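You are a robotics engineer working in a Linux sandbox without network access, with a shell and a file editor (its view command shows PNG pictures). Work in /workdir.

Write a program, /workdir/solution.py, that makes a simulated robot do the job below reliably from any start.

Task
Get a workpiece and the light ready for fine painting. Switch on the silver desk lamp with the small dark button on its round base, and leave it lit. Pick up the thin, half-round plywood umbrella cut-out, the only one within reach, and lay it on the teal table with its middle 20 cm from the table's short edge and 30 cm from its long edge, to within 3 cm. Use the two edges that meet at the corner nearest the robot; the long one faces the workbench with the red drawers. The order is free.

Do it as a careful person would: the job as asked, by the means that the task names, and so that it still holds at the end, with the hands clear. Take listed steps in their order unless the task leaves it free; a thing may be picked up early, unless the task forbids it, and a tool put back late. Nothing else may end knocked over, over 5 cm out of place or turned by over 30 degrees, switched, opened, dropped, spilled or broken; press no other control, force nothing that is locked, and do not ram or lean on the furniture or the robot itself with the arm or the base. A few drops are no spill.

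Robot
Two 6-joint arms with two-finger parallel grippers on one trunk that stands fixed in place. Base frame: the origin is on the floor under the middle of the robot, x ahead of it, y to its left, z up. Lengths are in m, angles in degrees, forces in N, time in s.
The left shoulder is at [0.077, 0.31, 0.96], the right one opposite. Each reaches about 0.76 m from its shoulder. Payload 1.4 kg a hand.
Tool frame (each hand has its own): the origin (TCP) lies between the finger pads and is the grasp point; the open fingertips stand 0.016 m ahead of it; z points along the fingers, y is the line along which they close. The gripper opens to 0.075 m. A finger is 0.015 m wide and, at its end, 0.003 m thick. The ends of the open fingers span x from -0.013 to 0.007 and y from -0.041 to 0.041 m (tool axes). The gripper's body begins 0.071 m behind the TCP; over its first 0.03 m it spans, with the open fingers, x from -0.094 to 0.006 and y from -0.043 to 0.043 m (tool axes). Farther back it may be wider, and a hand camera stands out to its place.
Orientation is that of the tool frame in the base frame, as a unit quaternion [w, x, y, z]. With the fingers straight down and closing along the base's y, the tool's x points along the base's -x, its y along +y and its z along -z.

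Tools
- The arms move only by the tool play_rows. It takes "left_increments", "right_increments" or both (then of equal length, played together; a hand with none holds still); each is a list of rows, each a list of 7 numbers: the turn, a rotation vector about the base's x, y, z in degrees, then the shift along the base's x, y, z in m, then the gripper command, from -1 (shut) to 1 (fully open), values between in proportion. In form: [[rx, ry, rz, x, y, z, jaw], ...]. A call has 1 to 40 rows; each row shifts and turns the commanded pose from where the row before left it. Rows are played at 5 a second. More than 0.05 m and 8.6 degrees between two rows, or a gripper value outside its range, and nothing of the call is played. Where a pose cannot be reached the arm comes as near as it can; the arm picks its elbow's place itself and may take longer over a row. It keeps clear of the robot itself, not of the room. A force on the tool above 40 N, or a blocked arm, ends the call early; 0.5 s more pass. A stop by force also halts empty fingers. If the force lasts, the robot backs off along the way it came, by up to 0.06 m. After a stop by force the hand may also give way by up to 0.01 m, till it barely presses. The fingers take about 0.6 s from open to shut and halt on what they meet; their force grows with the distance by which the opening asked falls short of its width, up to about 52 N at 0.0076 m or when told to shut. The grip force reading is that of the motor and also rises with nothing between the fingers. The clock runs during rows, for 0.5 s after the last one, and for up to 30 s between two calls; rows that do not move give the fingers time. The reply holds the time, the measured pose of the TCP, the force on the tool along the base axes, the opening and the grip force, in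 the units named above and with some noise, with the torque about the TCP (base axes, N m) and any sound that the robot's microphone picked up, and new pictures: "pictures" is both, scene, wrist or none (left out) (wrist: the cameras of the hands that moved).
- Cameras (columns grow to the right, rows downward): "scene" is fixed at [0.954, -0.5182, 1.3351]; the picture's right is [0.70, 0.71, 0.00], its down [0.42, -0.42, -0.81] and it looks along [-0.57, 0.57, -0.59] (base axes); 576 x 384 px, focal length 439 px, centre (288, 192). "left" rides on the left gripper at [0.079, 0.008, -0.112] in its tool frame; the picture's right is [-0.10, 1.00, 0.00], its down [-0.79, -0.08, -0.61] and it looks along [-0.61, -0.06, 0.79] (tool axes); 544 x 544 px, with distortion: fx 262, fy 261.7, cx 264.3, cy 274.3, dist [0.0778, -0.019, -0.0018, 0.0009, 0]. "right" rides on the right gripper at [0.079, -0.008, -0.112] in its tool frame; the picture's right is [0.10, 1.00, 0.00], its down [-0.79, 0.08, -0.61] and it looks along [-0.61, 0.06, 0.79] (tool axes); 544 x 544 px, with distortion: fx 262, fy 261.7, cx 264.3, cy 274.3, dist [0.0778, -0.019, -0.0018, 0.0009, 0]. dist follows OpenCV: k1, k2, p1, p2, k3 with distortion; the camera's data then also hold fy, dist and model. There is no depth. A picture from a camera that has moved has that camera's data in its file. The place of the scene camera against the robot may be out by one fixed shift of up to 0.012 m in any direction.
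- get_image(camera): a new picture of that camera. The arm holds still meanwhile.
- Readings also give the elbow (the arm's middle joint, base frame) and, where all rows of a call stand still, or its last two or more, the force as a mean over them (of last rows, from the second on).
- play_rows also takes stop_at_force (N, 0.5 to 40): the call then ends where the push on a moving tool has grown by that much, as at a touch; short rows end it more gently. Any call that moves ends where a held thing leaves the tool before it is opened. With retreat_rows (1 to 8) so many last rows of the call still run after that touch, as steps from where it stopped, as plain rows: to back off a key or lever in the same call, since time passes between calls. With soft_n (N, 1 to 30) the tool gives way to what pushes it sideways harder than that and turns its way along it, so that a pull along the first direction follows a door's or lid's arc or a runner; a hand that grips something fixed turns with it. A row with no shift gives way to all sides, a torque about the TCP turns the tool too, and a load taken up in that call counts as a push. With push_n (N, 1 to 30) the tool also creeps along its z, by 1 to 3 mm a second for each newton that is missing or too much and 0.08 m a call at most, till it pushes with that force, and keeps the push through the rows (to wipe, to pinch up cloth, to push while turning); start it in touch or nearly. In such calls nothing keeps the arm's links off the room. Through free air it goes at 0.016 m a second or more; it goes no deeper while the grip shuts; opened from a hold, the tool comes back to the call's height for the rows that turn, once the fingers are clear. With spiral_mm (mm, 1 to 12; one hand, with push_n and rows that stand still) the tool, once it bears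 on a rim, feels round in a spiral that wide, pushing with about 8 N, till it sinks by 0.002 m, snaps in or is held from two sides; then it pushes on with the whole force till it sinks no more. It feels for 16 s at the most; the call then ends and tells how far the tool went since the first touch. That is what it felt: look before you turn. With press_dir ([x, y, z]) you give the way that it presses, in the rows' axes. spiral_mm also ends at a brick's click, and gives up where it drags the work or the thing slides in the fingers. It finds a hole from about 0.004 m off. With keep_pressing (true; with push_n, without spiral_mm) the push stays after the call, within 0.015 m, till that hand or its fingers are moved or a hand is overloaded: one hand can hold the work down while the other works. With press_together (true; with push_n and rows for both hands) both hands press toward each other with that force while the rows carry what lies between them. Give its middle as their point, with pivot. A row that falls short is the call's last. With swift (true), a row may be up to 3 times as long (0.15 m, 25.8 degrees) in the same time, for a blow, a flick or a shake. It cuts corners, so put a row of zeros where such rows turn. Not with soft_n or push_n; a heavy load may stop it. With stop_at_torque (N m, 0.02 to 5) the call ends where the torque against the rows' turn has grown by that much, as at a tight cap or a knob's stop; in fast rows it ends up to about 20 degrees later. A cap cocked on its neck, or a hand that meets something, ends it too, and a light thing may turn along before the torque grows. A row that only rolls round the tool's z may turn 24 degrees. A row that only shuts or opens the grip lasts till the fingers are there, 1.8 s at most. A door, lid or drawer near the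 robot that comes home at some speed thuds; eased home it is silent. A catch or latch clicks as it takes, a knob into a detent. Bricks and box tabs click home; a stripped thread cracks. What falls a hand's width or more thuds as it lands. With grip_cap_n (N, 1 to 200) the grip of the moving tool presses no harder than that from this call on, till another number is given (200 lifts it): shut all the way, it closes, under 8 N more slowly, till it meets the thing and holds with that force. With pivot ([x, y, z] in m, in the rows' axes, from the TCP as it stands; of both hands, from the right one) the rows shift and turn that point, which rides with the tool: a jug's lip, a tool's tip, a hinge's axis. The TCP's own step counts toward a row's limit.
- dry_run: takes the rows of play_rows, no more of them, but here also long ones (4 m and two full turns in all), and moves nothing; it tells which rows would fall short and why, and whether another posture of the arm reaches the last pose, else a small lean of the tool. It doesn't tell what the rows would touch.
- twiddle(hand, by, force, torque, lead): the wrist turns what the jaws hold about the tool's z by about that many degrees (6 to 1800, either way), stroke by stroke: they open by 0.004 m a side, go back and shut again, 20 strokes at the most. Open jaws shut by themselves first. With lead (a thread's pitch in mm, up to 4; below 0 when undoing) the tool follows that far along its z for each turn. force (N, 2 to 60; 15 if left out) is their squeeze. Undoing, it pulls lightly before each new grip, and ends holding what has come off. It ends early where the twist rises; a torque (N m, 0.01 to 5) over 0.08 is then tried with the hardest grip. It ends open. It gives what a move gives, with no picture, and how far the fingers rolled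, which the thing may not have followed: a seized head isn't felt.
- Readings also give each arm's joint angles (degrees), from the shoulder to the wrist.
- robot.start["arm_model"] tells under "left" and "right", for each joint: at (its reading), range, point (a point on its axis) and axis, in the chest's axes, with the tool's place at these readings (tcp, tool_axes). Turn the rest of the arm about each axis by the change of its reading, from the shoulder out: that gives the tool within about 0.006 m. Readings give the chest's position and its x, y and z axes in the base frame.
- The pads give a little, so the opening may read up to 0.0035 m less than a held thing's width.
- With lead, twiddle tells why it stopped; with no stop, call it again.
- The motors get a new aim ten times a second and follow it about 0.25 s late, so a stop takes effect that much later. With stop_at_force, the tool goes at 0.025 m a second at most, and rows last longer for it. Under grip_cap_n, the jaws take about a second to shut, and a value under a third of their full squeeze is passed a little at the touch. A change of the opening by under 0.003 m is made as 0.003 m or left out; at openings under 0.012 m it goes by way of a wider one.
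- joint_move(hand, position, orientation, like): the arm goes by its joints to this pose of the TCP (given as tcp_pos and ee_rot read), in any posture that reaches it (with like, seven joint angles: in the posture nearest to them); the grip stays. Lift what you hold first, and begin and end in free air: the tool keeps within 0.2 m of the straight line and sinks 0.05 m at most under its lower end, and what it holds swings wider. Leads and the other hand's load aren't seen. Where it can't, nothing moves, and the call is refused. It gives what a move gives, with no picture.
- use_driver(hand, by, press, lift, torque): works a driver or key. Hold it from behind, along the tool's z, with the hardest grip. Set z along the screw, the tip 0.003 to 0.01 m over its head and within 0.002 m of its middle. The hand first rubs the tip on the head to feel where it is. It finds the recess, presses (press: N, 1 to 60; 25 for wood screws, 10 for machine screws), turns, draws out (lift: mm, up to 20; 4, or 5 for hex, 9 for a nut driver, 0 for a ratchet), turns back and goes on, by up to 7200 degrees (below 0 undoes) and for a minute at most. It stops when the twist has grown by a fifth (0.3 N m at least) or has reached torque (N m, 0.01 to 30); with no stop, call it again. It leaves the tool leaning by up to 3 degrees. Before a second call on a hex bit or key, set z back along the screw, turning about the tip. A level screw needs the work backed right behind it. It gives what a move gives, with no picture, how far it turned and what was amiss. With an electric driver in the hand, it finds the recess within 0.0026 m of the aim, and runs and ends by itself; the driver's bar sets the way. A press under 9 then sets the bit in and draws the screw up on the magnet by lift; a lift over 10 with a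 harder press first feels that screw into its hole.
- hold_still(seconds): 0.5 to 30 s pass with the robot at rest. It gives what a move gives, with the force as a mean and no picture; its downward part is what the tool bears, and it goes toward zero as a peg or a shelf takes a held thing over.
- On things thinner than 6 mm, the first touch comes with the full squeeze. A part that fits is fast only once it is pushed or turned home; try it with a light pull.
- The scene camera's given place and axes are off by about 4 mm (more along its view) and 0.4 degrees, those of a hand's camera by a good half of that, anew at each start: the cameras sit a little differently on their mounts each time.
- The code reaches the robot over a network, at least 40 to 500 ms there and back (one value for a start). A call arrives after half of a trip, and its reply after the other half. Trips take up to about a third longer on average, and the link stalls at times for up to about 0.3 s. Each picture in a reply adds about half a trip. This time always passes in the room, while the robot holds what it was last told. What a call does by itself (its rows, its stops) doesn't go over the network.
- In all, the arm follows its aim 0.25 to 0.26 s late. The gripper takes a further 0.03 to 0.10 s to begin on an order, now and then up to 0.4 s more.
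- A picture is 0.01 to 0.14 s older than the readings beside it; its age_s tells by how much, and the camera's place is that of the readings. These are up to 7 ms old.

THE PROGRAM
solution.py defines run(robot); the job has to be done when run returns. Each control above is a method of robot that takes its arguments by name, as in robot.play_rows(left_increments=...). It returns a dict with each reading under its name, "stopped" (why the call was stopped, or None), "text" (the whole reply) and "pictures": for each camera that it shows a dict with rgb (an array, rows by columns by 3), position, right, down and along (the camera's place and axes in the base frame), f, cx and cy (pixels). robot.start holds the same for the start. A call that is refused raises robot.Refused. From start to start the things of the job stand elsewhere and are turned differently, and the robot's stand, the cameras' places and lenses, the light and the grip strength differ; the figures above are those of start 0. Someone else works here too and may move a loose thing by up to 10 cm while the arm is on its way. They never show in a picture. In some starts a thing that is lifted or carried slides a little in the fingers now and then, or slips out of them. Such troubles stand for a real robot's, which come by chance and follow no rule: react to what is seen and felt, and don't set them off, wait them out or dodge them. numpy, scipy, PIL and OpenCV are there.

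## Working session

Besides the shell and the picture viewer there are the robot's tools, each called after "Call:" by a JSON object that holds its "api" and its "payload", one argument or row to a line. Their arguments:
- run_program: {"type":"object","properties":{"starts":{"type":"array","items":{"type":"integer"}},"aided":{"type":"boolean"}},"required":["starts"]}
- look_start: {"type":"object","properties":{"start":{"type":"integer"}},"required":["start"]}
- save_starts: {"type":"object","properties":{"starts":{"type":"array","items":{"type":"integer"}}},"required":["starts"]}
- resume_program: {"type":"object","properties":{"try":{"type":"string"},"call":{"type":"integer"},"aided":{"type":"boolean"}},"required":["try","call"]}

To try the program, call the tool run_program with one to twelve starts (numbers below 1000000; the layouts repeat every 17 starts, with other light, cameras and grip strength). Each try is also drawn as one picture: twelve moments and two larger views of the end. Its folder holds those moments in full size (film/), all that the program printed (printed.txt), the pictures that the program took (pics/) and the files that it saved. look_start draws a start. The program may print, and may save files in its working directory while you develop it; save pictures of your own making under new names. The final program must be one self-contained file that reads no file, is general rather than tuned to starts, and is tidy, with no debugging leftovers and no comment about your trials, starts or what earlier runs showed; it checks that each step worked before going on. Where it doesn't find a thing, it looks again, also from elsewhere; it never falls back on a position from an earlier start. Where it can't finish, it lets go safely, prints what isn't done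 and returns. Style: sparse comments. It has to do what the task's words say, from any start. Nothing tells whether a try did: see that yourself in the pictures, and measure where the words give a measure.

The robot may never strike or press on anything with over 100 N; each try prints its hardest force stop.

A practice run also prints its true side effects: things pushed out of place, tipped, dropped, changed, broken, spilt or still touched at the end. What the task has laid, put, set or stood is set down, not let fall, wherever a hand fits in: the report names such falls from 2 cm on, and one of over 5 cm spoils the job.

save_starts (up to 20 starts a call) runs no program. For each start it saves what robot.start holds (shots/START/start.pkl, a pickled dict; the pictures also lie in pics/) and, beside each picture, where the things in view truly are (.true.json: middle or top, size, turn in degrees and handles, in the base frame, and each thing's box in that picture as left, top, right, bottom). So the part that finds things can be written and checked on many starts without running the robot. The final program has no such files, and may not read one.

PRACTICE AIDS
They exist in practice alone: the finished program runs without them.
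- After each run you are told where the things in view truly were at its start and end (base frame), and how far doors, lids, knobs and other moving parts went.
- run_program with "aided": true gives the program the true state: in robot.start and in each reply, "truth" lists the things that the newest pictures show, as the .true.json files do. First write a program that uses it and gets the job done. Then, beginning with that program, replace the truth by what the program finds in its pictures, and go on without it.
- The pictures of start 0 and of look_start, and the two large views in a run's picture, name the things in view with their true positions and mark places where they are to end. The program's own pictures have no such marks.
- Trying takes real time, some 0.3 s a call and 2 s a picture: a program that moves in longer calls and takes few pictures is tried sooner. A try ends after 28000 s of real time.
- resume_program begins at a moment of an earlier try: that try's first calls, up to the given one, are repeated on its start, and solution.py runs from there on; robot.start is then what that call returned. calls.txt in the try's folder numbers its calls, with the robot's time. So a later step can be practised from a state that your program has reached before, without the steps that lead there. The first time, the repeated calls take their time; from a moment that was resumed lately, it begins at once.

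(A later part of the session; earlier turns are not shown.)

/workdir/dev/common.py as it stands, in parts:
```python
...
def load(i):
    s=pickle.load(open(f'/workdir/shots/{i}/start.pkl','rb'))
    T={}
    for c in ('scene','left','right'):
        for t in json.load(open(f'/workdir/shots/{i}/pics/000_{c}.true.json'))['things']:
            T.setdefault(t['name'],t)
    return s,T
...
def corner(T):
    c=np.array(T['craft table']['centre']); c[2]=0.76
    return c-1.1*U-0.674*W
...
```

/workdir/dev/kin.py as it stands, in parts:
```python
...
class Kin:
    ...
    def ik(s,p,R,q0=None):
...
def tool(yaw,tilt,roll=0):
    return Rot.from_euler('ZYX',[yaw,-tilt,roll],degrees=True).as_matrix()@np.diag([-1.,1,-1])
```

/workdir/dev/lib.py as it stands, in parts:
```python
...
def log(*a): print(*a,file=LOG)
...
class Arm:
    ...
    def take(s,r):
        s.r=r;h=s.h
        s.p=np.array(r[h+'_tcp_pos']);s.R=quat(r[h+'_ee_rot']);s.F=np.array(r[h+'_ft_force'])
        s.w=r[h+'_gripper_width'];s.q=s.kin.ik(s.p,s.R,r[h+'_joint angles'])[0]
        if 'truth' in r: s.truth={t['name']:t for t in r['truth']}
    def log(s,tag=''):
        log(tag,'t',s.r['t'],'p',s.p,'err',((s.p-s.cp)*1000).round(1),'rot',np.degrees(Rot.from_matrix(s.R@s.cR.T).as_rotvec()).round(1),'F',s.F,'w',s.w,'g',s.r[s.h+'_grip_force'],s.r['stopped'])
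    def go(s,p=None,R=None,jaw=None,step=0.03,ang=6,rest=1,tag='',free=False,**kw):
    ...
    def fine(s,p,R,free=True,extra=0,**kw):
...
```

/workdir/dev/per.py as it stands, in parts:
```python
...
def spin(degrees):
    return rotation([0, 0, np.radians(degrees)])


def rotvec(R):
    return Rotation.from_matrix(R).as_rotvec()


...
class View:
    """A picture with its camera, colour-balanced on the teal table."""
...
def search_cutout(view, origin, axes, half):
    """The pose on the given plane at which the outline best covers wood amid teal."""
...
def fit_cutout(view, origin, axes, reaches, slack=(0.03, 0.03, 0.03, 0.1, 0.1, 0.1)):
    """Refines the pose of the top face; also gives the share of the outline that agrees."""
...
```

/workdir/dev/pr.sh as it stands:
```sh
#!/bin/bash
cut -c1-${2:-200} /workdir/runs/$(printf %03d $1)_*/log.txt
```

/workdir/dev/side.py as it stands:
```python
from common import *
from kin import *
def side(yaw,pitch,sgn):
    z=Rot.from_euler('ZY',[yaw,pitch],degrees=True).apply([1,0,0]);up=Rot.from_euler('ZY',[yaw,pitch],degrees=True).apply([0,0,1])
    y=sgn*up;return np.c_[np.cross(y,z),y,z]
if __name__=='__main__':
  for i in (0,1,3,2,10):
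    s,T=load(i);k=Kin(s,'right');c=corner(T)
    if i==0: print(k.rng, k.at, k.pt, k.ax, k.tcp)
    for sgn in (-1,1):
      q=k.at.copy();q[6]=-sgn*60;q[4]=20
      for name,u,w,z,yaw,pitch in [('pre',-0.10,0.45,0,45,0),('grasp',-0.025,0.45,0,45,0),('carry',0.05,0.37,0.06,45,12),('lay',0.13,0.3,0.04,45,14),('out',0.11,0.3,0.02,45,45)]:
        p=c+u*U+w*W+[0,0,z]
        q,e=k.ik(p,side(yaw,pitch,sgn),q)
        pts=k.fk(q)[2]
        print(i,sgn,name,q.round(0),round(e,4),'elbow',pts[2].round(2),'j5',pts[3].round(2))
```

```bash
cd /workdir/dev; python3 - <<'E'
from common import *
for i in range(17):
    s,T=load(i);c=corner(T)
    f=lambda p:np.array([(p-c)@U,(p-c)@W,p[2]]).round(3)
    print(i,'L',np.array(s['left_tcp_pos']).round(3),f(np.array(s['left_tcp_pos'])),'R',np.array(s['right_tcp_pos']).round(3),f(np.array(s['right_tcp_pos'])),'umb',f(np.array(T['wooden umbrella']['centre'])))
print({k:(v if k!='arm_model' and k!='pictures' else '...') for k,v in s.items()})
print(T['desk lamp'],T['desk lamp switch'])
E
cat > /workdir/solution.py <<'E'
import sys,os
sys.path.insert(0,'/workdir/dev')
from lib import *
from side import side
from per import *
from common import U,W
Z=np.array([0,0,1.])
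def run(robot):
    a=Arm(robot,'right');a.verbose=True
    c=np.array(a.truth['craft table']['centre']);c[2]=0.76;c=c-1.1*U-0.674*W
    T=lambda u,w,z:c+u*U+w*W+z*Z
    def um():
        t=a.truth['wooden umbrella'];p=np.array(t['centre'])-c
        log('   UMB',round(p@U,4),round(p@W,4),round(p[2],4),t['yaw'],t.get('tilt'))
        return p@U,p@W
    def fit(r):
        t=a.truth['wooden umbrella'];o=np.array(t['centre']);o[2]=0.763;R=spin(t['yaw'])
        v=View(r['pictures']['right'])
        o2,R2,sc=search_cutout(v,o,R,0.15)
        o2,R2,g=fit_cutout(v,o2,R2,(25,16,10,6,4,3))
        E=R@R2.T
        X=a.p+E@(o2-a.p)
        log('   FIT',round(sc,2),round(g,2),'E',np.degrees(rotvec(E)).round(1),'off',((X-o)*1000).round(1))
    u,w=um()
    a.go([0.36,-0.24,0.93],side(45,70,1),jaw=-1)
    r=a.fine(T(u-0.04,w,0.06),side(45,48,1),pictures='both');fit(r);u,w=um()
    r=a.fine(T(u-0.015,w,0.02),side(45,48,1),pictures='both');fit(r);u,w=um()
    r=a.fine(T(u-0.015,w,-0.012),side(45,48,1),pictures='both',step=0.006,free=False);fit(r);u,w=um()
    r=a.go(a.cp+(0.045-u)*U,step=0.008,pictures='both',rest=2);fit(r);u,w=um()
    r=a.go(a.p+0.04*Z,step=0.01,pictures='both');fit(r);u,w=um()
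    r=a.fine(T(-0.06,w,0.04),side(45,28,1),pictures='both',jaw=1);fit(r);u,w=um()
    a.fine(T(-0.09,w,0.04),side(45,20,1))
    r=a.fine(T(-0.085,w,0.008),side(45,13,1),pictures='both');u,w=um()
    r=a.fine(T(-0.024,w,0.008),side(45,13,1),pictures='both',step=0.01);u,w=um()
    n=8;rows=[[0,0,0,0,0,0.04/n,max(-1,1-2*(i+1)/n)] for i in range(n)]+[[0,0,0,0,0,0,-1]]*2
    r=robot.play_rows(right_increments=rows,pictures='both');a.take(r);a.cp=a.cp+0.04*Z;a.jaw=-1;a.log('closed');u,w=um()
    r=a.go(a.cp+0.03*Z+0.03*U,step=0.01,pictures='both');um()
    g=a.p-T(u,w,0);g[2]=0
    r=a.fine(T(0.2,0.3,0.085)+g,side(45,18,1),step=0.015,pictures='both');um()
    r=a.fine(T(0.2,0.3,0.055)+g,side(45,18,1),step=0.008,pictures='both');um()
    TIPL=np.array([0,-0.0375,0.016])
    tip=a.p+a.R@[0,0,0.016]
    for k,(z,pitch,op,back) in enumerate([(0.04,24,0.02,0),(0.025,32,0.04,0.005),(0.01,42,0.06,0.012),(0.003,45,0.06,0.025),(0.003,45,0.06,0.05)]):
        R=side(45,pitch,1);t=tip-back*U;t[2]=0.76+z
        r=a.fine(t-R@[0,-op/2,0.016],R,jaw=op/0.0375-1,step=0.008,ang=3,pictures='both');um()
    r=a.go(a.cp+0.06*Z-0.03*U,pictures='both');fit(r);um()
E
```

```text
0 L [0.271 0.45  0.994] [ 0.26  -0.27   0.994] R [ 0.302 -0.139  0.966] [-0.135  0.169  0.966] umb [0.073 0.464 0.761]
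1 L [0.422 0.173 0.946] [0.171 0.084 0.946] R [ 0.363 -0.152  0.945] [-0.101  0.273  0.945] umb [0.073 0.444 0.761]
2 L [0.352 0.181 0.989] [0.177 0.079 0.989] R [ 0.365 -0.149  0.945] [-0.048  0.321  0.945] umb [0.103 0.451 0.761]
3 L [0.363 0.157 0.946] [0.168 0.053 0.946] R [ 0.358 -0.165  0.945] [-0.063  0.277  0.945] umb [0.116 0.441 0.761]
4 L [0.367 0.142 0.945] [0.161 0.067 0.945] R [ 0.289 -0.165  0.997] [-0.112  0.229  0.997] umb [0.099 0.446 0.761]
5 L [0.347 0.192 1.004] [0.18  0.068 1.004] R [ 0.352 -0.17   0.946] [-0.072  0.327  0.946] umb [0.105 0.443 0.761]
6 L [0.356 0.172 0.988] [0.173 0.087 0.988] R [ 0.357 -0.164  0.945] [-0.064  0.327  0.945] umb [0.146 0.45  0.761]
7 L [0.397 0.298 0.945] [ 0.292 -0.023  0.945] R [ 0.334 -0.21   0.945] [-0.112  0.292  0.945] umb [0.082 0.47  0.761]
8 L [0.344 0.191 0.945] [0.178 0.066 0.945] R [ 0.31  -0.122  0.97 ] [-0.067  0.263  0.97 ] umb [0.075 0.463 0.761]
9 L [0.398 0.301 0.946] [0.294 0.026 0.946] R [ 0.315 -0.107  0.946] [-0.054  0.256  0.946] umb [0.168 0.442 0.761]
10 L [0.306 0.3   0.988] [ 0.278 -0.138  0.988] R [ 0.321 -0.23   0.987] [-0.086  0.247  0.987] umb [0.078 0.455 0.761]
11 L [0.396 0.299 0.946] [0.291 0.026 0.946] R [ 0.359 -0.165  0.945] [-0.063  0.328  0.945] umb [0.09  0.472 0.761]
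12 L [0.362 0.163 0.946] [0.172 0.048 0.946] R [ 0.337 -0.206  0.945] [-0.107  0.292  0.945] umb [0.084 0.456 0.761]
13 L [0.36  0.165 0.946] [0.121 0.046 0.946] R [ 0.377 -0.188  0.945] [-0.116  0.308  0.945] umb [0.119 0.449 0.761]
14 L [0.306 0.3   0.968] [ 0.229 -0.088  0.968] R [ 0.299 -0.149  0.968] [-0.094  0.224  0.968] umb [0.077 0.446 0.761]
15 L [0.337 0.204 0.992] [0.182 0.052 0.992] R [ 0.26  -0.077  1.008] [-0.071  0.196  1.008] umb [0.128 0.444 0.761]
16 L [0.411 0.194 0.947] [0.228 0.111 0.947] R [ 0.306 -0.135  0.977] [-0.08   0.269  0.977] umb [0.078 0.46  0.761]
{'stopped': None, 'text': 't: 0.0\nleft_tcp_pos: [0.4109, 0.1942, 0.9469]\nleft_ee_rot: [-0.002, 0.001, 1.0, 0.004]\nleft_ft_force: [-0.7, 0.6, 1.0]\nleft_wrist_torque: [-0.02, 0.0, 0.02]\nleft_gripper_width: 0.075\nleft_grip_force: 0.0\nleft_joint angles: [15.2, 31.5, 0.0, 71.8, 77.0, 90.4, 15.0]\nleft_elbow: [0.2131, 0.2591, 1.185]\nright_tcp_pos: [0.3055, -0.1348, 0.9772]\nright_ee_rot: [0.002, 0.001, 1.0, 0.005]\nright_ft_force: [-0.1, -0.4, -1.2]\nright_wrist_torque: [0.02, -0.01, -0.02]\nright_gripper_width: 0.075\nright_grip_force: 0.0\nright_joint angles: [29.5, 12.9, 0.0, 90.7, 75.9, 89.6, 29.6]\nright_elbow: [0.1291, -0.2611, 1.217]\nchest position: [-0.0, 0.0002, 0.9601]\nchest axes: [[1.0, -0.0002, 0.0], [0.0002, 1.0, 0.0], [0.0, 0.0, 1.0]]', 't': 0.0, 'left_tcp_pos': [0.4109, 0.1942, 0.9469], 'left_ee_rot': [-0.002, 0.001, 1.0, 0.004], 'left_ft_force': [-0.7, 0.6, 1.0], 'left_wrist_torque': [-0.02, 0.0, 0.02], 'left_gripper_width': 0.075, 'left_grip_force': 0.0, 'left_joint angles': [15.2, 31.5, 0.0, 71.8, 77.0, 90.4, 15.0], 'left_elbow': [0.2131, 0.2591, 1.185], 'right_tcp_pos': [0.3055, -0.1348, 0.9772], 'right_ee_rot': [0.002, 0.001, 1.0, 0.005], 'right_ft_force': [-0.1, -0.4, -1.2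], 'right_wrist_torque': [0.02, -0.01, -0.02], 'right_gripper_width': 0.075, 'right_grip_force': 0.0, 'right_joint angles': [29.5, 12.9, 0.0, 90.7, 75.9, 89.6, 29.6], 'right_elbow': [0.1291, -0.2611, 1.217], 'chest position': [-0.0, 0.0002, 0.9601], 'chest axes': [[1.0, -0.0002, 0.0], [0.0002, 1.0, 0.0], [0.0, 0.0, 1.0]], 'pictures': '...', 'arm_model': '...'}
{'name': 'desk lamp', 'centre': [0.395, 0.085, 0.988], 'size': [0.17, 0.374, 0.456], 'yaw': 80.0, 'tilt': 0, 'foot_top_z': [0.76, 1.216], 'box': [259, 72, 408, 202]} {'name': 'desk lamp switch', 'centre': [0.333, 0.143, 0.782], 'handles': [[0.333, 0.143, 0.785]], 'moves': 'slides', 'axis': [0.0, 0.0, -1.0], 'now': -0.0, 'shut_open': [0.0, 0.002], 'box': [309, 164, 316, 170]}
```

Call:
{"api": "run_program", "payload": {
  "starts": [0],
  "aided": true
}}

```text
start 0: the program ran to its end; ended at 40 s after 20 calls; force stops 0; side effects: none; picture: runs/011_start0/film.png
truly, at the start (base frame, m): desk lamp switch middle [0.44, 0.109, 0.782], slid to -0.0 (shut 0.0, open 0.002); wooden umbrella middle [0.657, -0.201, 0.761], turned 45.0 degrees; craft table middle [1.532, 0.377, 0.739], turned 45.0 degrees; desk lamp middle [0.501, 0.049, 0.988], turned 79.0 degrees; desk lamp cord middle [0.582, 0.242, 0.768]; desk lamp plug middle [0.659, 0.331, 0.845], turned 45.0 degrees
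truly, at the end (base frame, m): desk lamp switch middle [0.44, 0.109, 0.782], slid to -0.0 (shut 0.0, open 0.002); wooden umbrella middle [0.66, -0.201, 0.761], turned 45.0 degrees; craft table middle [1.532, 0.377, 0.739], turned 45.0 degrees; desk lamp middle [0.501, 0.049, 0.988], turned 79.0 degrees; art brush middle [0.818, -0.149, 0.853], turned 44.0 degrees; art brush middle [0.827, -0.158, 0.853], turned 46.0 degrees; brush pot middle [0.834, -0.142, 0.818], turned 45.0 degrees; desk lamp cord middle [0.582, 0.242, 0.768]; ink pad middle [0.778, -0.283, 0.768], turned 45.0 degrees; water jug middle [0.849, 0.042, 0.865], turned -115.0 degrees; rinsing glass middle [0.919, -0.099, 0.806], turned 45.0 degrees; desk lamp plug middle [0.659, 0.331, 0.845], turned 45.0 degrees; glue bottle middle [0.856, 0.219, 0.847], turned 55.0 degrees
truly, parts that move: desk lamp switch slides from 0 (shut) to 2 (open) mm: -0 at the start, -0 to -0 on the way, -0 at the end
```

```bash
cd /workdir; dev/pr.sh 11 190
```

```text
   UMB 0.0726 0.464 0.001 45.0 0
 t 2.6 p [ 0.3597 -0.2405  0.9286] err [-0.3 -0.5 -1.4] rot [-0.3  0.4  0.3] F [ 1.4  1.6 -0.5] w 0.0 g 37.2 None
 t 5.3 p [ 0.6284 -0.2294  0.8193] err [-0.8  1.   4.1] rot [-0.6 -0.4  0.4] F [-7.7  1.4  0.9] w 0.0 g 37.9 None
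     fine err [-0.3 -0.1 -0.7] [-0.2 -0.1  0.1] bias [-0.01  0.02 -0.1   0.06 -0.06  0.14]
   FIT 0.78 0.91 E [ 1.1 -2.7  2.1] off [ 3.7  1.2 -5.3]
   UMB 0.0726 0.464 0.001 45.0 0
 t 6.8 p [ 0.6448 -0.2105  0.7799] err [-2.  -0.5  5.3] rot [0.3 0.2 0.2] F [-5.   0.   0.6] w 0.0 g 37.5 None
     fine err [-1.6  1.1 -0.1] [ 0.4  0.6 -0.1] bias [-0.03  0.04 -0.17 -0.13  0.03  0.05]
   FIT 0.7 0.75 E [ 1.3 -2.7  1.9] off [ 3.5  4.1 -5. ]
   UMB 0.0726 0.464 0.001 45.0 0
 t 9.1 p [ 0.658  -0.2096  0.7682] err [10.9  3.  26.1] rot [ 1.2 -3.   0.4] F [-6.   0.7  4.9] w 0.0 g 37.7 None
     fine err [11.6  2.  20.2] [ 0.8 -3.1  0.3] bias [-0.03  0.04 -0.17 -0.13  0.03  0.05]
   FIT 0.53 0.69 E [ 1.2 -2.8  2. ] off [ 4.2  2.9 -6. ]
   UMB 0.0754 0.4654 0.001 45.0 0
 t 11.2 p [ 0.6424 -0.2252  0.7674] err [16.8  8.9 25.3] rot [ 2.5 -4.3  0.7] F [6.4 0.6 2.3] w 0.0 g 37.6 None
   FIT 0.44 0.65 E [ 1.2 -3.1  2.4] off [ 4.1  0.1 -6.1]
   UMB 0.0754 0.4654 0.001 45.0 0
 t 13.6 p [ 0.6383 -0.2258  0.7946] err [ -4.1  -0.6 -12.8] rot [ 0.8  1.5 -0.2] F [ 1.1  0.  -2.6] w 0.0 g 37.8 None
   FIT 0.76 0.86 E [ 1.3 -2.6  1.8] off [ 3.5  4.4 -4.5]
   UMB 0.0747 0.4661 0.001 45.0 0
 t 15.5 p [ 0.5669 -0.2985  0.8015] err [-1.1  0.3 -9.1] rot [-0.1  1.2 -0.4] F [ 6.5 -1.6 -4.2] w 0.0744 g 0.1 None
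     fine err [ 2.1 -2.3  1.5] [-0.8 -0.5 -0.4] bias [ 0.03 -0.1  -0.12 -0.06 -0.19  0.09]
   FIT 0.58 0.14 E [  5.9 -19.4 173.1] off [-168.8 -237.1   -6. ]
   UMB 0.0747 0.4661 0.001 45.0 0
 t 16.9 p [ 0.5429 -0.317   0.801 ] err [ 2.6 -0.2  4.1] rot [-0.7 -0.8 -0.1] F [0.1 0.  1.7] w 0.0744 g 0.0 None
     fine err [-0.6  0.5  1. ] [ 0.1 -0.4  0.1] bias [ 0.04 -0.12 -0.26  0.26 -0.15  0.02]
 t 18.1 p [ 0.5461 -0.3129  0.7663] err [-0.6  1.9  0.7] rot [-0.2  0.2  0.1] F [-3.8  0.7  3. ] w 0.0744 g 0.0 None
     fine err [-1.   1.  -1.7] [0.2 0.4 0.3] bias [ 0.04 -0.25 -0.19  0.08 -0.04  0.05]
   UMB 0.0747 0.4661 0.001 45.0 0
 t 20.3 p [ 0.5908 -0.2702  0.7689] err [-0.9 -0.4  3. ] rot [ 0.1 -0.5  0.4] F [-3.5  0.   3.5] w 0.0744 g 0.1 None
     fine err [0.6 0.6 0.9] [ 0.1 -0.5  0.2] bias [-0.01 -0.37 -0.07  0.36  0.09 -0.1 ]
   UMB 0.0747 0.4661 0.001 45.0 0
closed t 23.0 p [ 0.5905 -0.2702  0.7998] err [-1.2 -0.4 -6.1] rot [0.  0.2 0.2] F [ 3.5 -0.6 -3.4] w 0.0 g 39.8 None
   UMB 0.0747 0.4661 0.001 45.0 0
 t 24.8 p [ 0.608  -0.2496  0.8251] err [ -4.9  -1.1 -10.8] rot [-0.1  0.7  0.2] F [-1.1  0.3 -2.6] w 0.0 g 40.4 None
   UMB 0.0747 0.4661 0.001 45.0 0
 t 28.6 p [ 0.5778 -0.0436  0.8441] err [ -3.2  -2.2 -11.7] rot [-0.5  0.5  0.3] F [ 0.4 -0.2 -3. ] w 0.0 g 39.8 None
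     fine err [-1.3 -0.1 -0.9] [ 0.1 -0.  -0. ] bias [ 0.   -0.39 -0.37  0.65  0.08  0.12]
   UMB 0.0747 0.4661 0.001 45.0 0
 t 30.7 p [ 0.5801 -0.0435  0.8154] err [-1.1 -0.9  1.7] rot [0.2 0.1 0.2] F [-2.2 -0.7  2.5] w 0.0 g 40.0 None
     fine err [1.  0.  0.4] [ 0.1  0.2 -0. ] bias [ 0.   -0.42 -0.21  0.45  0.08  0.12]
   UMB 0.0747 0.4661 0.001 45.0 0
 t 32.2 p [ 0.5832 -0.0398  0.817 ] err [ -4.7  -2.  -11.5] rot [-0.   1.1  0.2] F [-0.9 -0.3 -3.2] w 0.02 g 0.0 None
     fine err [-0.2  0.4  1.4] [ 0.1 -0.2  0.1] bias [-0.01 -0.34 -0.26  0.41  0.12  0.15]
   UMB 0.0747 0.4661 0.001 45.0 0
 t 33.6 p [ 0.5862 -0.0388  0.81  ] err [ -3.5  -2.5 -12.8] rot [-0.1  1.3 -0.1] F [ 1.7 -0.9 -2.6] w 0.04 g 0.0 None
     fine err [ 1.  -0.4 -0.4] [-0.1  0.1 -0.3] bias [-0.01 -0.38 -0.16  0.26  0.01  0.11]
   UMB 0.0747 0.4661 0.001 45.0 0
 t 35.2 p [ 0.5885 -0.0347  0.8065] err [ 0.7 -0.3  6.2] rot [ 0.7 -0.4 -0.1] F [-4.2 -1.5  0.9] w 0.0601 g 0.1 None
     fine err [0.4 0.7 3.5] [ 0.3 -0.1 -0.1] bias [-0.02 -0.22 -0.18  0.23  0.05 -0.02]
   UMB 0.0747 0.4661 0.001 45.0 0
 t 36.5 p [ 0.5813 -0.043   0.7957] err [-0.8  3.3 -5.6] rot [0.5 0.1 0.3] F [ 3.6  1.  -0.8] w 0.0601 g 0.1 None
     fine err [1.1 0.4 0.2] [ 0.1 -0.4  0.1] bias [-0.02 -0.22 -0.19  0.5   0.1  -0.06]
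   UMB 0.0747 0.4661 0.001 45.0 0
 t 38.1 p [ 0.5617 -0.0623  0.7941] err [-1.9  0.3 -9. ] rot [-0.7  1.  -0.1] F [ 5.4  1.7 -1.2] w 0.0601 g 0.1 None
     fine err [-0.8 -1.2 -1.4] [-0.7  0.5  0. ] bias [-0.03 -0.23 -0.01  0.09 -0.08  0.1 ]
   UMB 0.0747 0.4661 0.001 45.0 0
 t 39.5 p [ 0.5443 -0.0827  0.8575] err [ 1.9  1.1 -5.6] rot [-0.4 -0.1 -0.1] F [ 4.2  1.4 -1.5] w 0.0601 g 0.1 None
   FIT 0.16 0.43 E [ 0.7 -2.2  2.3] off [ 5.5 -0.  -5.1]
   UMB 0.0747 0.4661 0.001 45.0 0
```

View /workdir/runs/011_start0/film.png

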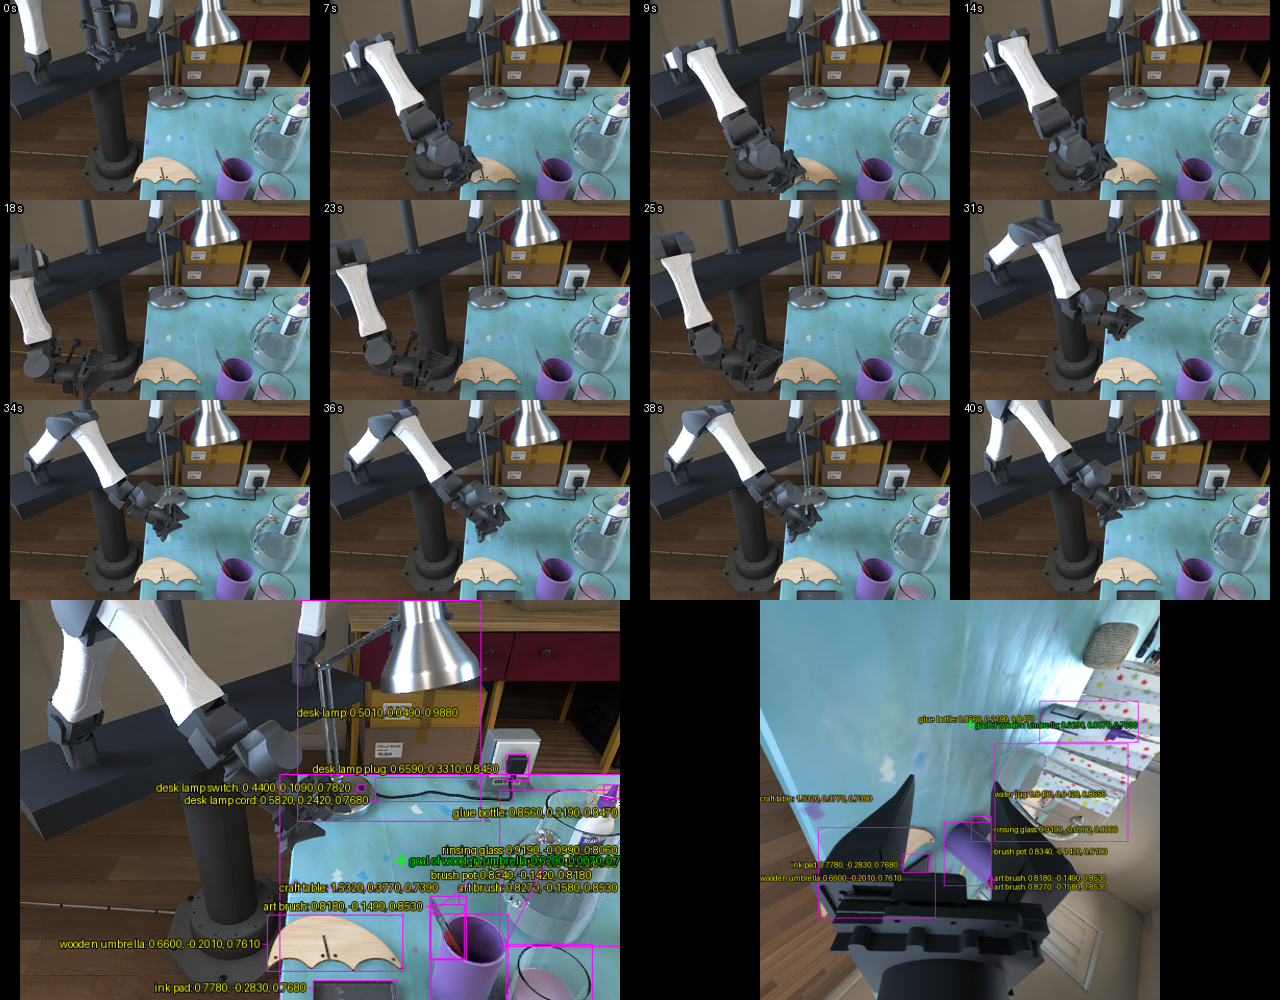

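```bash
cd /workdir; cat > /workdir/solution.py <<'E'
import sys,os
sys.path.insert(0,'/workdir/dev')
from lib import *
from side import side
from per import *
from common import U,W
Z=np.array([0,0,1.])
def run(robot):
    a=Arm(robot,'right')
    c=np.array(a.truth['craft table']['centre']);c[2]=0.76;c=c-1.1*U-0.674*W
    T=lambda u,w,z:c+u*U+w*W+z*Z
    def um():
        t=a.truth['wooden umbrella'];p=np.array(t['centre'])-c
        return np.array([p@U,p@W,t['yaw']])
    a.go([0.38,-0.24,0.9],tool(10,20),jaw=-1)
    u,w,_=um()
    r=a.fine(T(u-0.04,w,0.06),tool(10,30),pictures='both');u,w,_=um()
    v=View(r['pictures']['right']);o=T(u,w,0.003);R=spin(45)
    o2,R2,sc=search_cutout(v,o,R,0.15);o2,R2,g=fit_cutout(v,o2,R2,(25,16,10,6,4,3));E=R@R2.T
    log('E',g,np.degrees(rotvec(E)))
    for name,Rt,jaw in [('t30',tool(10,30),-1),('t30r8',tool(10,30,8),-1),('t30r-8',tool(10,30,-8),-1),('t30r20',tool(10,30,20),-1),('t20',tool(10,20),-1),('t42',tool(10,42),-1),('t30open',tool(10,30),0.2),('t30openr8',tool(10,30,8),0.2),('side70',side(15,68,1),-1)]:
        Rt=E.T@Rt
        u,w,_=um()
        try:
            a.fine(T(u-0.02,w,0.03),Rt,jaw=jaw)
            a.fine(T(u-0.02,w,-0.002),Rt,step=0.008,free=False,pictures='scene')
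        except RuntimeError as e: log(name,e);continue
        for d in (-0.04,0.05):
            p0=a.p.copy();m0=um()
            a.go(a.cp+d*U,step=0.008,pictures='scene',rest=1)
            log(name,'tip',round((a.p-p0)@U,4),round((a.p-p0)@W,4),'plate',um()-m0,'F',a.F,'dz',round(a.p[2]-a.cp[2],4),'z',a.p[2])
        a.go(a.p+0.04*Z,step=0.01,pictures='scene')
E
```

```text
(no output)
```

Call:
{"api": "run_program", "payload": {
  "starts": [2],
  "aided": true
}}

```text
start 2: the program crashed; ended at 22 s after 11 calls; force stops 0; side effects: umbrella is still touched; picture: runs/012_start2/film.png
truly, at the start (base frame, m): desk lamp switch middle [0.333, 0.143, 0.782], slid to -0.0 (shut 0.0, open 0.002); wooden umbrella middle [0.563, -0.134, 0.761], turned 45.0 degrees; craft table middle [1.426, 0.413, 0.739], turned 45.0 degrees; desk lamp middle [0.395, 0.085, 0.988], turned 80.0 degrees; desk lamp cord middle [0.475, 0.277, 0.768]; desk lamp plug middle [0.553, 0.366, 0.845], turned 45.0 degrees; art brush middle [0.712, -0.114, 0.853], turned 44.0 degrees; art brush middle [0.721, -0.123, 0.853], turned 46.0 degrees; ink pad middle [0.672, -0.248, 0.768], turned 45.0 degrees; brush pot middle [0.728, -0.106, 0.818], turned 45.0 degrees; water jug middle [0.742, 0.078, 0.865], turned -115.0 degrees; glue bottle middle [0.75, 0.254, 0.847], turned 55.0 degrees
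truly, at the end (base frame, m): desk lamp switch middle [0.333, 0.143, 0.782], slid to -0.0 (shut 0.0, open 0.002); wooden umbrella middle [0.651, -0.05, 0.761], turned 41.0 degrees; craft table middle [1.426, 0.413, 0.739], turned 45.0 degrees; brush pot middle [0.728, -0.106, 0.818], turned 45.0 degrees; art brush middle [0.712, -0.114, 0.853], turned 43.0 degrees; art brush middle [0.721, -0.123, 0.853], turned 47.0 degrees; desk lamp middle [0.395, 0.085, 0.988], turned 80.0 degrees; rinsing glass middle [0.813, -0.064, 0.806], turned 45.0 degrees; ink pad middle [0.672, -0.248, 0.768], turned 45.0 degrees; water jug middle [0.742, 0.078, 0.865], turned -115.0 degrees; desk lamp cord middle [0.475, 0.277, 0.768]; stirring stick middle [0.912, -0.163, 0.761], turned 125.0 degrees; desk lamp plug middle [0.553, 0.366, 0.845], turned 45.0 degrees; rubber stamp middle [0.771, -0.347, 0.799], turned 45.0 degrees; glue bottle middle [0.75, 0.254, 0.847], turned 55.0 degrees; gift card middle [0.94, -0.304, 0.76], turned 53.0 degrees
truly, parts that move: desk lamp switch slides from 0 (shut) to 2 (open) mm: -0 at the start, -0 to -0 on the way, -0 at the end
Traceback (most recent call last):
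  File "solution.py", line 32, in run
    a.go(a.p+0.04*Z,step=0.01,pictures='scene')
    ~~~~^^^^^^^^^^^^^^^^^^^^^^^^^^^^^^^^^^^^^^^
  File "/workdir/dev/lib.py", line 28, in go
    if e>1e-3: raise RuntimeError('UNREACHABLE %s %s'%(p,e))
               ^^^^^^^^^^^^^^^^^^^^^^^^^^^^^^^^^^^^^^^^^^^^^
RuntimeError: UNREACHABLE [ 0.6345 -0.0612  0.8183] 0.014907807998680602
```

```bash
cd /workdir; dev/pr.sh 12 190 | grep -v fine
```

```text
E 0.952191235059761 [ 1.2119 -0.7197  3.3065]
t30 tip -0.0208 0.0025 plate [-0.0177  0.0007  0.    ] F [5.1 3.5 3.1] dz 0.0279 z 0.7783
t30 tip 0.0303 0.0036 plate [0.0269 0.0071 0.    ] F [-7.4 -4.8  4.8] dz 0.0288 z 0.7792
t30r8 tip -0.0197 0.0035 plate [-0.017   0.0028  0.    ] F [6.3 4.5 5.2] dz 0.0357 z 0.7773
t30r8 tip 0.0298 0.0041 plate [ 0.0269  0.0085 -1.    ] F [-6.8 -3.4  5.6] dz 0.0367 z 0.7783
```

```bash
cd /workdir; python3 - <<'E'
s=open('solution.py').read()
s=s.replace("for d in (-0.04,0.05):","for d in ((-0.055,0.03) if u>0.11 else (-0.04,0.045)):")
s=s.replace("a.go(a.p+0.04*Z,step=0.01,pictures='scene')","a.go(a.p+0.04*Z-0.01*U,Rt,step=0.01,pictures='scene')")
s=s.replace("('t30',tool(10,30),-1),('t30r8',tool(10,30,8),-1),","('t42',tool(10,42),-1),").replace("('t20',tool(10,20),-1),('t42',tool(10,42),-1),","('t20',tool(10,20),-1),")
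open('solution.py','w').write(s)
E
```

```text
(no output)
```

Call:
{"api": "run_program", "payload": {
  "starts": [6],
  "aided": true
}}

```text
start 6: the program ran to its end; ended at 76 s after 37 calls; force stops 0; side effects: none; picture: runs/013_start6/film.png
truly, at the start (base frame, m): desk lamp switch middle [0.333, 0.143, 0.782], slid to -0.0 (shut 0.0, open 0.002); wooden umbrella middle [0.593, -0.103, 0.761], turned 45.0 degrees; craft table middle [1.426, 0.413, 0.739], turned 45.0 degrees; desk lamp middle [0.395, 0.085, 0.988], turned 80.0 degrees; desk lamp cord middle [0.475, 0.277, 0.768]; desk lamp plug middle [0.553, 0.366, 0.845], turned 45.0 degrees; art brush middle [0.712, -0.114, 0.853], turned 44.0 degrees; art brush middle [0.721, -0.123, 0.853], turned 46.0 degrees; ink pad middle [0.672, -0.248, 0.768], turned 45.0 degrees; brush pot middle [0.728, -0.106, 0.818], turned 45.0 degrees; water jug middle [0.742, 0.078, 0.865], turned -115.0 degrees; glue bottle middle [0.75, 0.254, 0.847], turned 55.0 degrees
truly, at the end (base frame, m): desk lamp switch middle [0.333, 0.143, 0.782], slid to -0.0 (shut 0.0, open 0.002); wooden umbrella middle [0.579, -0.161, 0.761], turned 44.0 degrees; craft table middle [1.426, 0.413, 0.739], turned 45.0 degrees; desk lamp middle [0.395, 0.085, 0.988], turned 80.0 degrees; ink pad middle [0.672, -0.248, 0.768], turned 45.0 degrees; art brush middle [0.712, -0.114, 0.853], turned 43.0 degrees; art brush middle [0.721, -0.123, 0.853], turned 47.0 degrees; brush pot middle [0.728, -0.106, 0.818], turned 45.0 degrees; rubber stamp middle [0.771, -0.347, 0.799], turned 45.0 degrees; desk lamp cord middle [0.475, 0.277, 0.768]; rinsing glass middle [0.813, -0.064, 0.806], turned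 45.0 degrees; desk lamp plug middle [0.553, 0.366, 0.845], turned 45.0 degrees; water jug middle [0.742, 0.078, 0.865], turned -115.0 degrees; stirring stick middle [0.912, -0.163, 0.761], turned 125.0 degrees; tumbler middle [0.94, -0.05, 0.806], turned 45.0 degrees; gift card middle [0.94, -0.304, 0.76], turned 53.0 degrees
truly, parts that move: desk lamp switch slides from 0 (shut) to 2 (open) mm: -0 at the start, -0 to -0 on the way, -0 at the end
```

```bash
cd /workdir; dev/pr.sh 13 190 | grep -v fine
```

```text
E 0.9362549800796812 [ 1.4903 -0.768  -1.3535]
t42 tip -0.0458 0.0045 plate [-0.0007  0.0007  0.    ] F [4.4 1.8 1.4] dz 0.0247 z 0.7752
t42 tip 0.0228 -0.0018 plate [0.0014 0.     0.    ] F [-4.4 -1.6  4.4] dz 0.0249 z 0.7754
t30r-8 tip -0.038 0.0035 plate [-0.0361  0.0035  0.    ] F [3.5 2.2 3.5] dz 0.0267 z 0.7772
t30r-8 tip 0.0123 0.0008 plate [ 0.0099  0.0042 -1.    ] F [-5.2 -2.6  6. ] dz 0.0272 z 0.7777
t30r20 tip -0.0429 0.0044 plate [-0.041   0.0028  0.    ] F [4.2 1.  2.4] dz 0.022 z 0.7756
t30r20 tip 0.0177 -0.0009 plate [0.0156 0.0028 0.    ] F [-5.5 -1.2  5.2] dz 0.0222 z 0.7758
t20 tip -0.017 0.004 plate [-0.0134  0.0021  0.    ] F [5.  2.5 4.8] dz 0.0256 z 0.7777
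t20 tip 0.0215 -0.0006 plate [0.0177 0.0021 0.    ] F [-5.3 -3.3  6.1] dz 0.0262 z 0.7783
t30open tip -0.0395 0.0053 plate [-0.0368  0.0042 -1.    ] F [4.  2.1 4.6] dz 0.0247 z 0.7765
t30open tip 0.0148 -0.0006 plate [0.012  0.0021 0.    ] F [-4.4 -2.6  5.3] dz 0.0251 z 0.7769
t30openr8 tip -0.0238 0.0046 plate [-0.0212  0.0042  0.    ] F [4.4 1.6 3.2] dz 0.0244 z 0.7787
t30openr8 tip 0.0284 0.0006 plate [ 0.0255  0.0042 -1.    ] F [-5.6 -2.5  5.6] dz 0.0248 z 0.7791
side70 tip -0.0242 0.0028 plate [-0.0205  0.0007  1.    ] F [4.9 1.5 2.2] dz 0.0217 z 0.7735
side70 tip 0.0302 -0.0013 plate [0.0276 0.0007 0.    ] F [-4.3 -1.4  3.5] dz 0.0222 z 0.774
```

```bash
cd /workdir; python3 - <<'E'
s=open('solution.py').read()
i=s.index("for name,Rt,jaw in");j=s.index("\n",i)
s=s[:i]+"for name,Rt,jaw in [(f's{t}_{k}',tool(15,t)@spin(k),-1) for t,k in ((26,90),(31,90),(36,90),(26,112),(31,112),(36,112),(41,112),(31,50),(34,0),(38,0))]:"+s[j:]
s=s.replace("a.fine(T(u-0.02,w,0.03),Rt,jaw=jaw)","a.fine(T(u-0.02,w,0.04),Rt,jaw=jaw)")
s=s.replace("'z',a.p[2])","'tilt',np.degrees(np.arccos(-(E@a.R)[2,2])).round(1),'j7',a.q[6].round())")
open('solution.py','w').write(s)
E
cd dev; python3 - <<'E'
from side import *
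from per import spin
s,T=load(0);k=Kin(s,'right')
print(tool(15,26)@spin(90)-side(15,64,1))
for sp in (0,50,90,112):
  out=[]
  for t in (10,15,20,25,30,35,40):
    best=0
    for r in np.arange(0.45,0.8,0.005):
      p=np.array([0.06+r*np.cos(.2),-0.3+r*np.sin(.2),0.775])
      q,e=k.ik(p,tool(np.degrees(.2),t)@spin(sp),[10,60,0,60,30,90,sp])
      if e<1e-4 and q[3]>15: best=r
    out.append(f'{t}:{best:.3f}')
  print(sp,*out)
E
```

```text
[[-0.  0.  0.]
 [ 0.  0.  0.]
 [-0.  0. -0.]]
0 10:0.530 15:0.550 20:0.570 25:0.595 30:0.615 35:0.635 40:0.655
50 10:0.545 15:0.565 20:0.585 25:0.605 30:0.625 35:0.645 40:0.665
90 10:0.570 15:0.590 20:0.610 25:0.630 30:0.650 35:0.670 40:0.685
112 10:0.590 15:0.610 20:0.630 25:0.650 30:0.665 35:0.685 40:0.700
```

Call:
{"api": "run_program", "payload": {
  "starts": [9],
  "aided": true
}}

```text
start 9: the program ran to its end; ended at 106 s after 52 calls; force stops 0; side effects: none; picture: runs/014_start9/film.png
truly, at the start (base frame, m): desk lamp switch middle [0.332, 0.144, 0.782], slid to -0.0 (shut 0.0, open 0.002); wooden umbrella middle [0.603, -0.082, 0.761], turned 45.0 degrees; craft table middle [1.426, 0.413, 0.739], turned 45.0 degrees; desk lamp cord middle [0.475, 0.277, 0.768]; desk lamp plug middle [0.553, 0.366, 0.845], turned 45.0 degrees; desk lamp middle [0.395, 0.085, 0.988], turned 80.0 degrees; glue bottle middle [0.75, 0.255, 0.847], turned 55.0 degrees; ball of twine middle [0.728, 0.417, 0.795], turned 45.0 degrees; art brush middle [0.712, -0.114, 0.853], turned 44.0 degrees; art brush middle [0.721, -0.123, 0.853], turned 46.0 degrees; water jug middle [0.742, 0.078, 0.865], turned -115.0 degrees; brush pot middle [0.728, -0.106, 0.818], turned 45.0 degrees; ink pad middle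 [0.672, -0.248, 0.768], turned 45.0 degrees
truly, at the end (base frame, m): desk lamp switch middle [0.332, 0.144, 0.782], slid to -0.0 (shut 0.0, open 0.002); wooden umbrella middle [0.561, -0.147, 0.761], turned 40.0 degrees; craft table middle [1.426, 0.413, 0.739], turned 45.0 degrees; ink pad middle [0.672, -0.248, 0.768], turned 45.0 degrees; art brush middle [0.712, -0.114, 0.853], turned 43.0 degrees; art brush middle [0.721, -0.123, 0.853], turned 47.0 degrees; brush pot middle [0.728, -0.106, 0.818], turned 45.0 degrees; desk lamp cord middle [0.475, 0.277, 0.768]; desk lamp plug middle [0.553, 0.366, 0.845], turned 45.0 degrees; desk lamp middle [0.395, 0.085, 0.988], turned 80.0 degrees; rinsing glass middle [0.813, -0.064, 0.806], turned 45.0 degrees; rubber stamp middle [0.771, -0.346, 0.799], turned 45.0 degrees; water jug middle [0.742, 0.078, 0.865], turned -115.0 degrees; stirring stick middle [0.912, -0.163, 0.761], turned 125.0 degrees; glue bottle middle [0.75, 0.255, 0.847], turned 55.0 degrees; ball of twine middle [0.728, 0.417, 0.795], turned 45.0 degrees
truly, parts that move: desk lamp switch slides from 0 (shut) to 2 (open) mm: -0 at the start, -0 to -0 on the way, -0 at the end
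```

```bash
cd /workdir; dev/pr.sh 14 190 | grep -v fine
```

```text
E 0.9322709163346613 [ 2.0654  0.2605 -1.5511]
s26_90 tip -0.0415 0.0011 plate [-0.0389 -0.0007  0.    ] F [4.9 4.  3.2] dz 0.0204 tilt 31.1 j7 88.0
s26_90 tip 0.017 0.0008 plate [0.0148 0.0035 0.    ] F [-5.8 -1.8  4.7] dz 0.0211 tilt 29.3 j7 89.0
s31_90 tip -0.0449 0.0016 plate [-0.0424 -0.      0.    ] F [3.9 2.1 1.9] dz 0.0195 tilt 36.0 j7 86.0
s31_90 tip 0.0189 0.0004 plate [0.0163 0.0035 0.    ] F [-6.2 -3.3  5.9] dz 0.0196 tilt 34.6 j7 87.0
s36_90 tip -0.0444 0.0025 plate [-0.0431  0.0021  0.    ] F [2.9 1.8 1.1] dz 0.0189 tilt 41.1 j7 84.0
s36_90 tip 0.0194 -0.0003 plate [0.017  0.0028 0.    ] F [-3.6 -2.4  4.2] dz 0.0193 tilt 39.7 j7 85.0
s26_112 tip -0.0288 0.0009 plate [-0.0262 -0.0021  1.    ] F [3.9 2.1 1.3] dz 0.0207 tilt 31.3 j7 105.0
s26_112 tip 0.0332 -0.0007 plate [ 0.0311  0.0028 -1.    ] F [-4.2 -2.3  5.6] dz 0.0211 tilt 29.8 j7 107.0
s31_112 tip -0.031 0.0027 plate [-0.0297  0.0014  0.    ] F [3.9 1.4 1.9] dz 0.0204 tilt 36.2 j7 105.0
s31_112 tip 0.0339 -0.0001 plate [0.0318 0.0035 0.    ] F [-3.8 -1.2  5.4] dz 0.0208 tilt 34.9 j7 108.0
s36_112 tip -0.0312 -0.0001 plate [-0.029  -0.0021  0.    ] F [3.6 2.  0.6] dz 0.02 tilt 41.2 j7 105.0
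s36_112 tip 0.0344 0.0005 plate [0.0325 0.0042 0.    ] F [-4.  -0.9  5.5] dz 0.0202 tilt 39.8 j7 108.0
s41_112 tip -0.0334 -0.0003 plate [-0.0028 -0.0014  0.    ] F [3.  1.1 0.6] dz 0.0188 tilt 45.4 j7 105.0
s41_112 tip 0.0373 -0.0007 plate [0.0346 0.0007 0.    ] F [-3.5 -2.6  4.2] dz 0.0194 tilt 44.3 j7 108.0
s31_50 tip -0.0402 0.0014 plate [-0.0382 -0.0014  0.    ] F [7.3 2.8 1.6] dz 0.0225 tilt 36.8 j7 47.0
s31_50 tip 0.0161 -0.0 plate [0.0141 0.0028 0.    ] F [-4.7 -2.6  6.4] dz 0.0226 tilt 34.8 j7 47.0
s34_0 tip -0.0392 0.0024 plate [-0.0361 -0.0007  0.    ] F [4.5 2.4 2.6] dz 0.0226 tilt 40.3 j7 -2.0
s34_0 tip 0.0133 0.0008 plate [0.0106 0.0035 0.    ] F [-5.3 -1.7  5.3] dz 0.023 tilt 38.4 j7 -1.0
s38_0 tip -0.0247 0.0042 plate [-0.0219  0.0021  0.    ] F [3.6 1.9 3. ] dz 0.0225 tilt 44.6 j7 -3.0
s38_0 tip 0.0301 0.0018 plate [ 0.0269  0.0057 -1.    ] F [-6.7 -3.9  7.3] dz 0.0228 tilt 42.6 j7 -1.0
```

```bash
cd /workdir; cat > /workdir/solution.py <<'E'
import sys,os
sys.path.insert(0,'/workdir/dev')
from lib import *
from side import side
from per import *
from common import U,W
Z=np.array([0,0,1.])
def run(robot):
    a=Arm(robot,'right');a.verbose=True
    c=np.array(a.truth['craft table']['centre']);c[2]=0.76;c=c-1.1*U-0.674*W
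    T=lambda u,w,z:c+u*U+w*W+z*Z
    def um():
        t=a.truth['wooden umbrella'];p=np.array(t['centre'])-c
        log('   UMB',round(p@U,4),round(p@W,4),round(p[2],4),t['yaw'],t.get('tilt'))
        return p@U,p@W
    def fit(r):
        t=a.truth['wooden umbrella'];o=np.array(t['centre']);o[2]=0.763;R=spin(t['yaw'])
        v=View(r['pictures']['right'])
        o2,R2,g=fit_cutout(v,o,R,(25,16,10,6,4,3))
        E=R@R2.T
        X=a.p+E@(o2-a.p)
        log('   FIT',round(g,2),'E',np.degrees(rotvec(E)).round(1),'off',((X-o)*1000).round(1))
        return E,X-o
    u,w=um()
    a.go([0.36,-0.24,0.93],side(30,75,1),jaw=-1)
    Rd=side(30,64,1)
    r=a.fine(T(u-0.04,w,0.06),Rd,pictures='both');E,off=fit(r);u,w=um()
    c0=c.copy();T=lambda u,w,z:c0+off+u*U+w*W+z*Z
    S=lambda y,p:E.T@side(y,p,1)
    Rd=S(30,64)
    r=a.fine(T(u-0.02,w,0.03),Rd,pictures='both');fit(r);u,w=um()
    r=a.fine(T(u-0.02,w,-0.002),Rd,pictures='both',step=0.006,free=False);fit(r);u,w=um()
    goal=a.p+(0.043-u)*U
    for i in range(3):
        d=goal-a.p;d[2]=0
        r=a.go(a.cp+d,step=0.008,pictures='both',rest=1);u,w=um()
    r=a.fine(a.p+0.04*Z,Rd,step=0.01,pictures='both',free=False);fit(r);u,w=um()
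    r=a.fine(T(-0.05,w,0.05),S(45,35),pictures='both',jaw=1);fit(r);u,w=um()
    a.fine(T(-0.085,w,0.04),S(45,20))
    r=a.fine(T(-0.08,w,0.008),S(45,14),pictures='both');u,w=um()
    r=a.fine(T(-0.024,w,0.008),S(45,14),pictures='both',step=0.01);u,w=um()
    n=8;rows=[[0,0,0,0,0,0.045/n,max(-1,1-2*(i+1)/n)] for i in range(n)]+[[0,0,0,0,0,0,-1]]*2
    r=robot.play_rows(right_increments=rows,pictures='both');a.take(r);a.cp=a.cp+0.045*Z;a.jaw=-1;a.log('closed');u1,w1=um()
    g=a.p-T(u1,w1,0);g[2]=0
    r=a.go(a.cp+0.03*Z+0.03*U,step=0.01,pictures='both');um()
    r=a.fine(T(0.2,0.3,0.085)+g,S(45,18),step=0.015,pictures='both');um()
    r=a.fine(T(0.2,0.3,0.055)+g,S(45,18),step=0.008,pictures='both');um()
    tip=a.p+a.R@[0,0,0.016]
    for k,(z,pitch,op,back) in enumerate([(0.04,24,0.02,0),(0.025,32,0.04,0.005),(0.01,42,0.06,0.012),(0.003,45,0.06,0.025),(0.003,45,0.06,0.05)]):
        R=S(45,pitch);t=tip-back*U;t[2]=T(0,0,z)[2]
        r=a.fine(t-R@[0,-op/2,0.016],R,jaw=op/0.0375-1,step=0.008,ang=3,pictures='both');um()
    r=a.go(a.cp+0.06*Z-0.03*U,pictures='both');fit(r);um()
E
```

```text
(no output)
```

Call:
{"api": "run_program", "payload": {
  "starts": [0],
  "aided": true
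}}

```text
start 0: the program ran to its end; ended at 42 s after 22 calls; force stops 0; side effects: none; picture: runs/015_start0/film.png
truly, at the start (base frame, m): desk lamp switch middle [0.44, 0.109, 0.782], slid to -0.0 (shut 0.0, open 0.002); wooden umbrella middle [0.657, -0.201, 0.761], turned 45.0 degrees; craft table middle [1.532, 0.377, 0.739], turned 45.0 degrees; desk lamp middle [0.501, 0.049, 0.988], turned 79.0 degrees; desk lamp cord middle [0.582, 0.242, 0.768]; desk lamp plug middle [0.659, 0.331, 0.845], turned 45.0 degrees
truly, at the end (base frame, m): desk lamp switch middle [0.44, 0.109, 0.782], slid to -0.0 (shut 0.0, open 0.002); wooden umbrella middle [0.64, 0.005, 0.761], turned 46.0 degrees; craft table middle [1.532, 0.377, 0.739], turned 45.0 degrees; desk lamp middle [0.501, 0.049, 0.988], turned 79.0 degrees; art brush middle [0.818, -0.149, 0.853], turned 44.0 degrees; art brush middle [0.827, -0.158, 0.853], turned 46.0 degrees; brush pot middle [0.834, -0.142, 0.818], turned 45.0 degrees; water jug middle [0.849, 0.042, 0.865], turned -115.0 degrees; desk lamp cord middle [0.582, 0.242, 0.768]; ink pad middle [0.778, -0.283, 0.768], turned 45.0 degrees; rinsing glass middle [0.919, -0.099, 0.806], turned 45.0 degrees; desk lamp plug middle [0.659, 0.331, 0.845], turned 45.0 degrees; glue bottle middle [0.856, 0.219, 0.847], turned 55.0 degrees
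truly, parts that move: desk lamp switch slides from 0 (shut) to 2 (open) mm: -0 at the start, -0 to -0 on the way, -0 at the end
```

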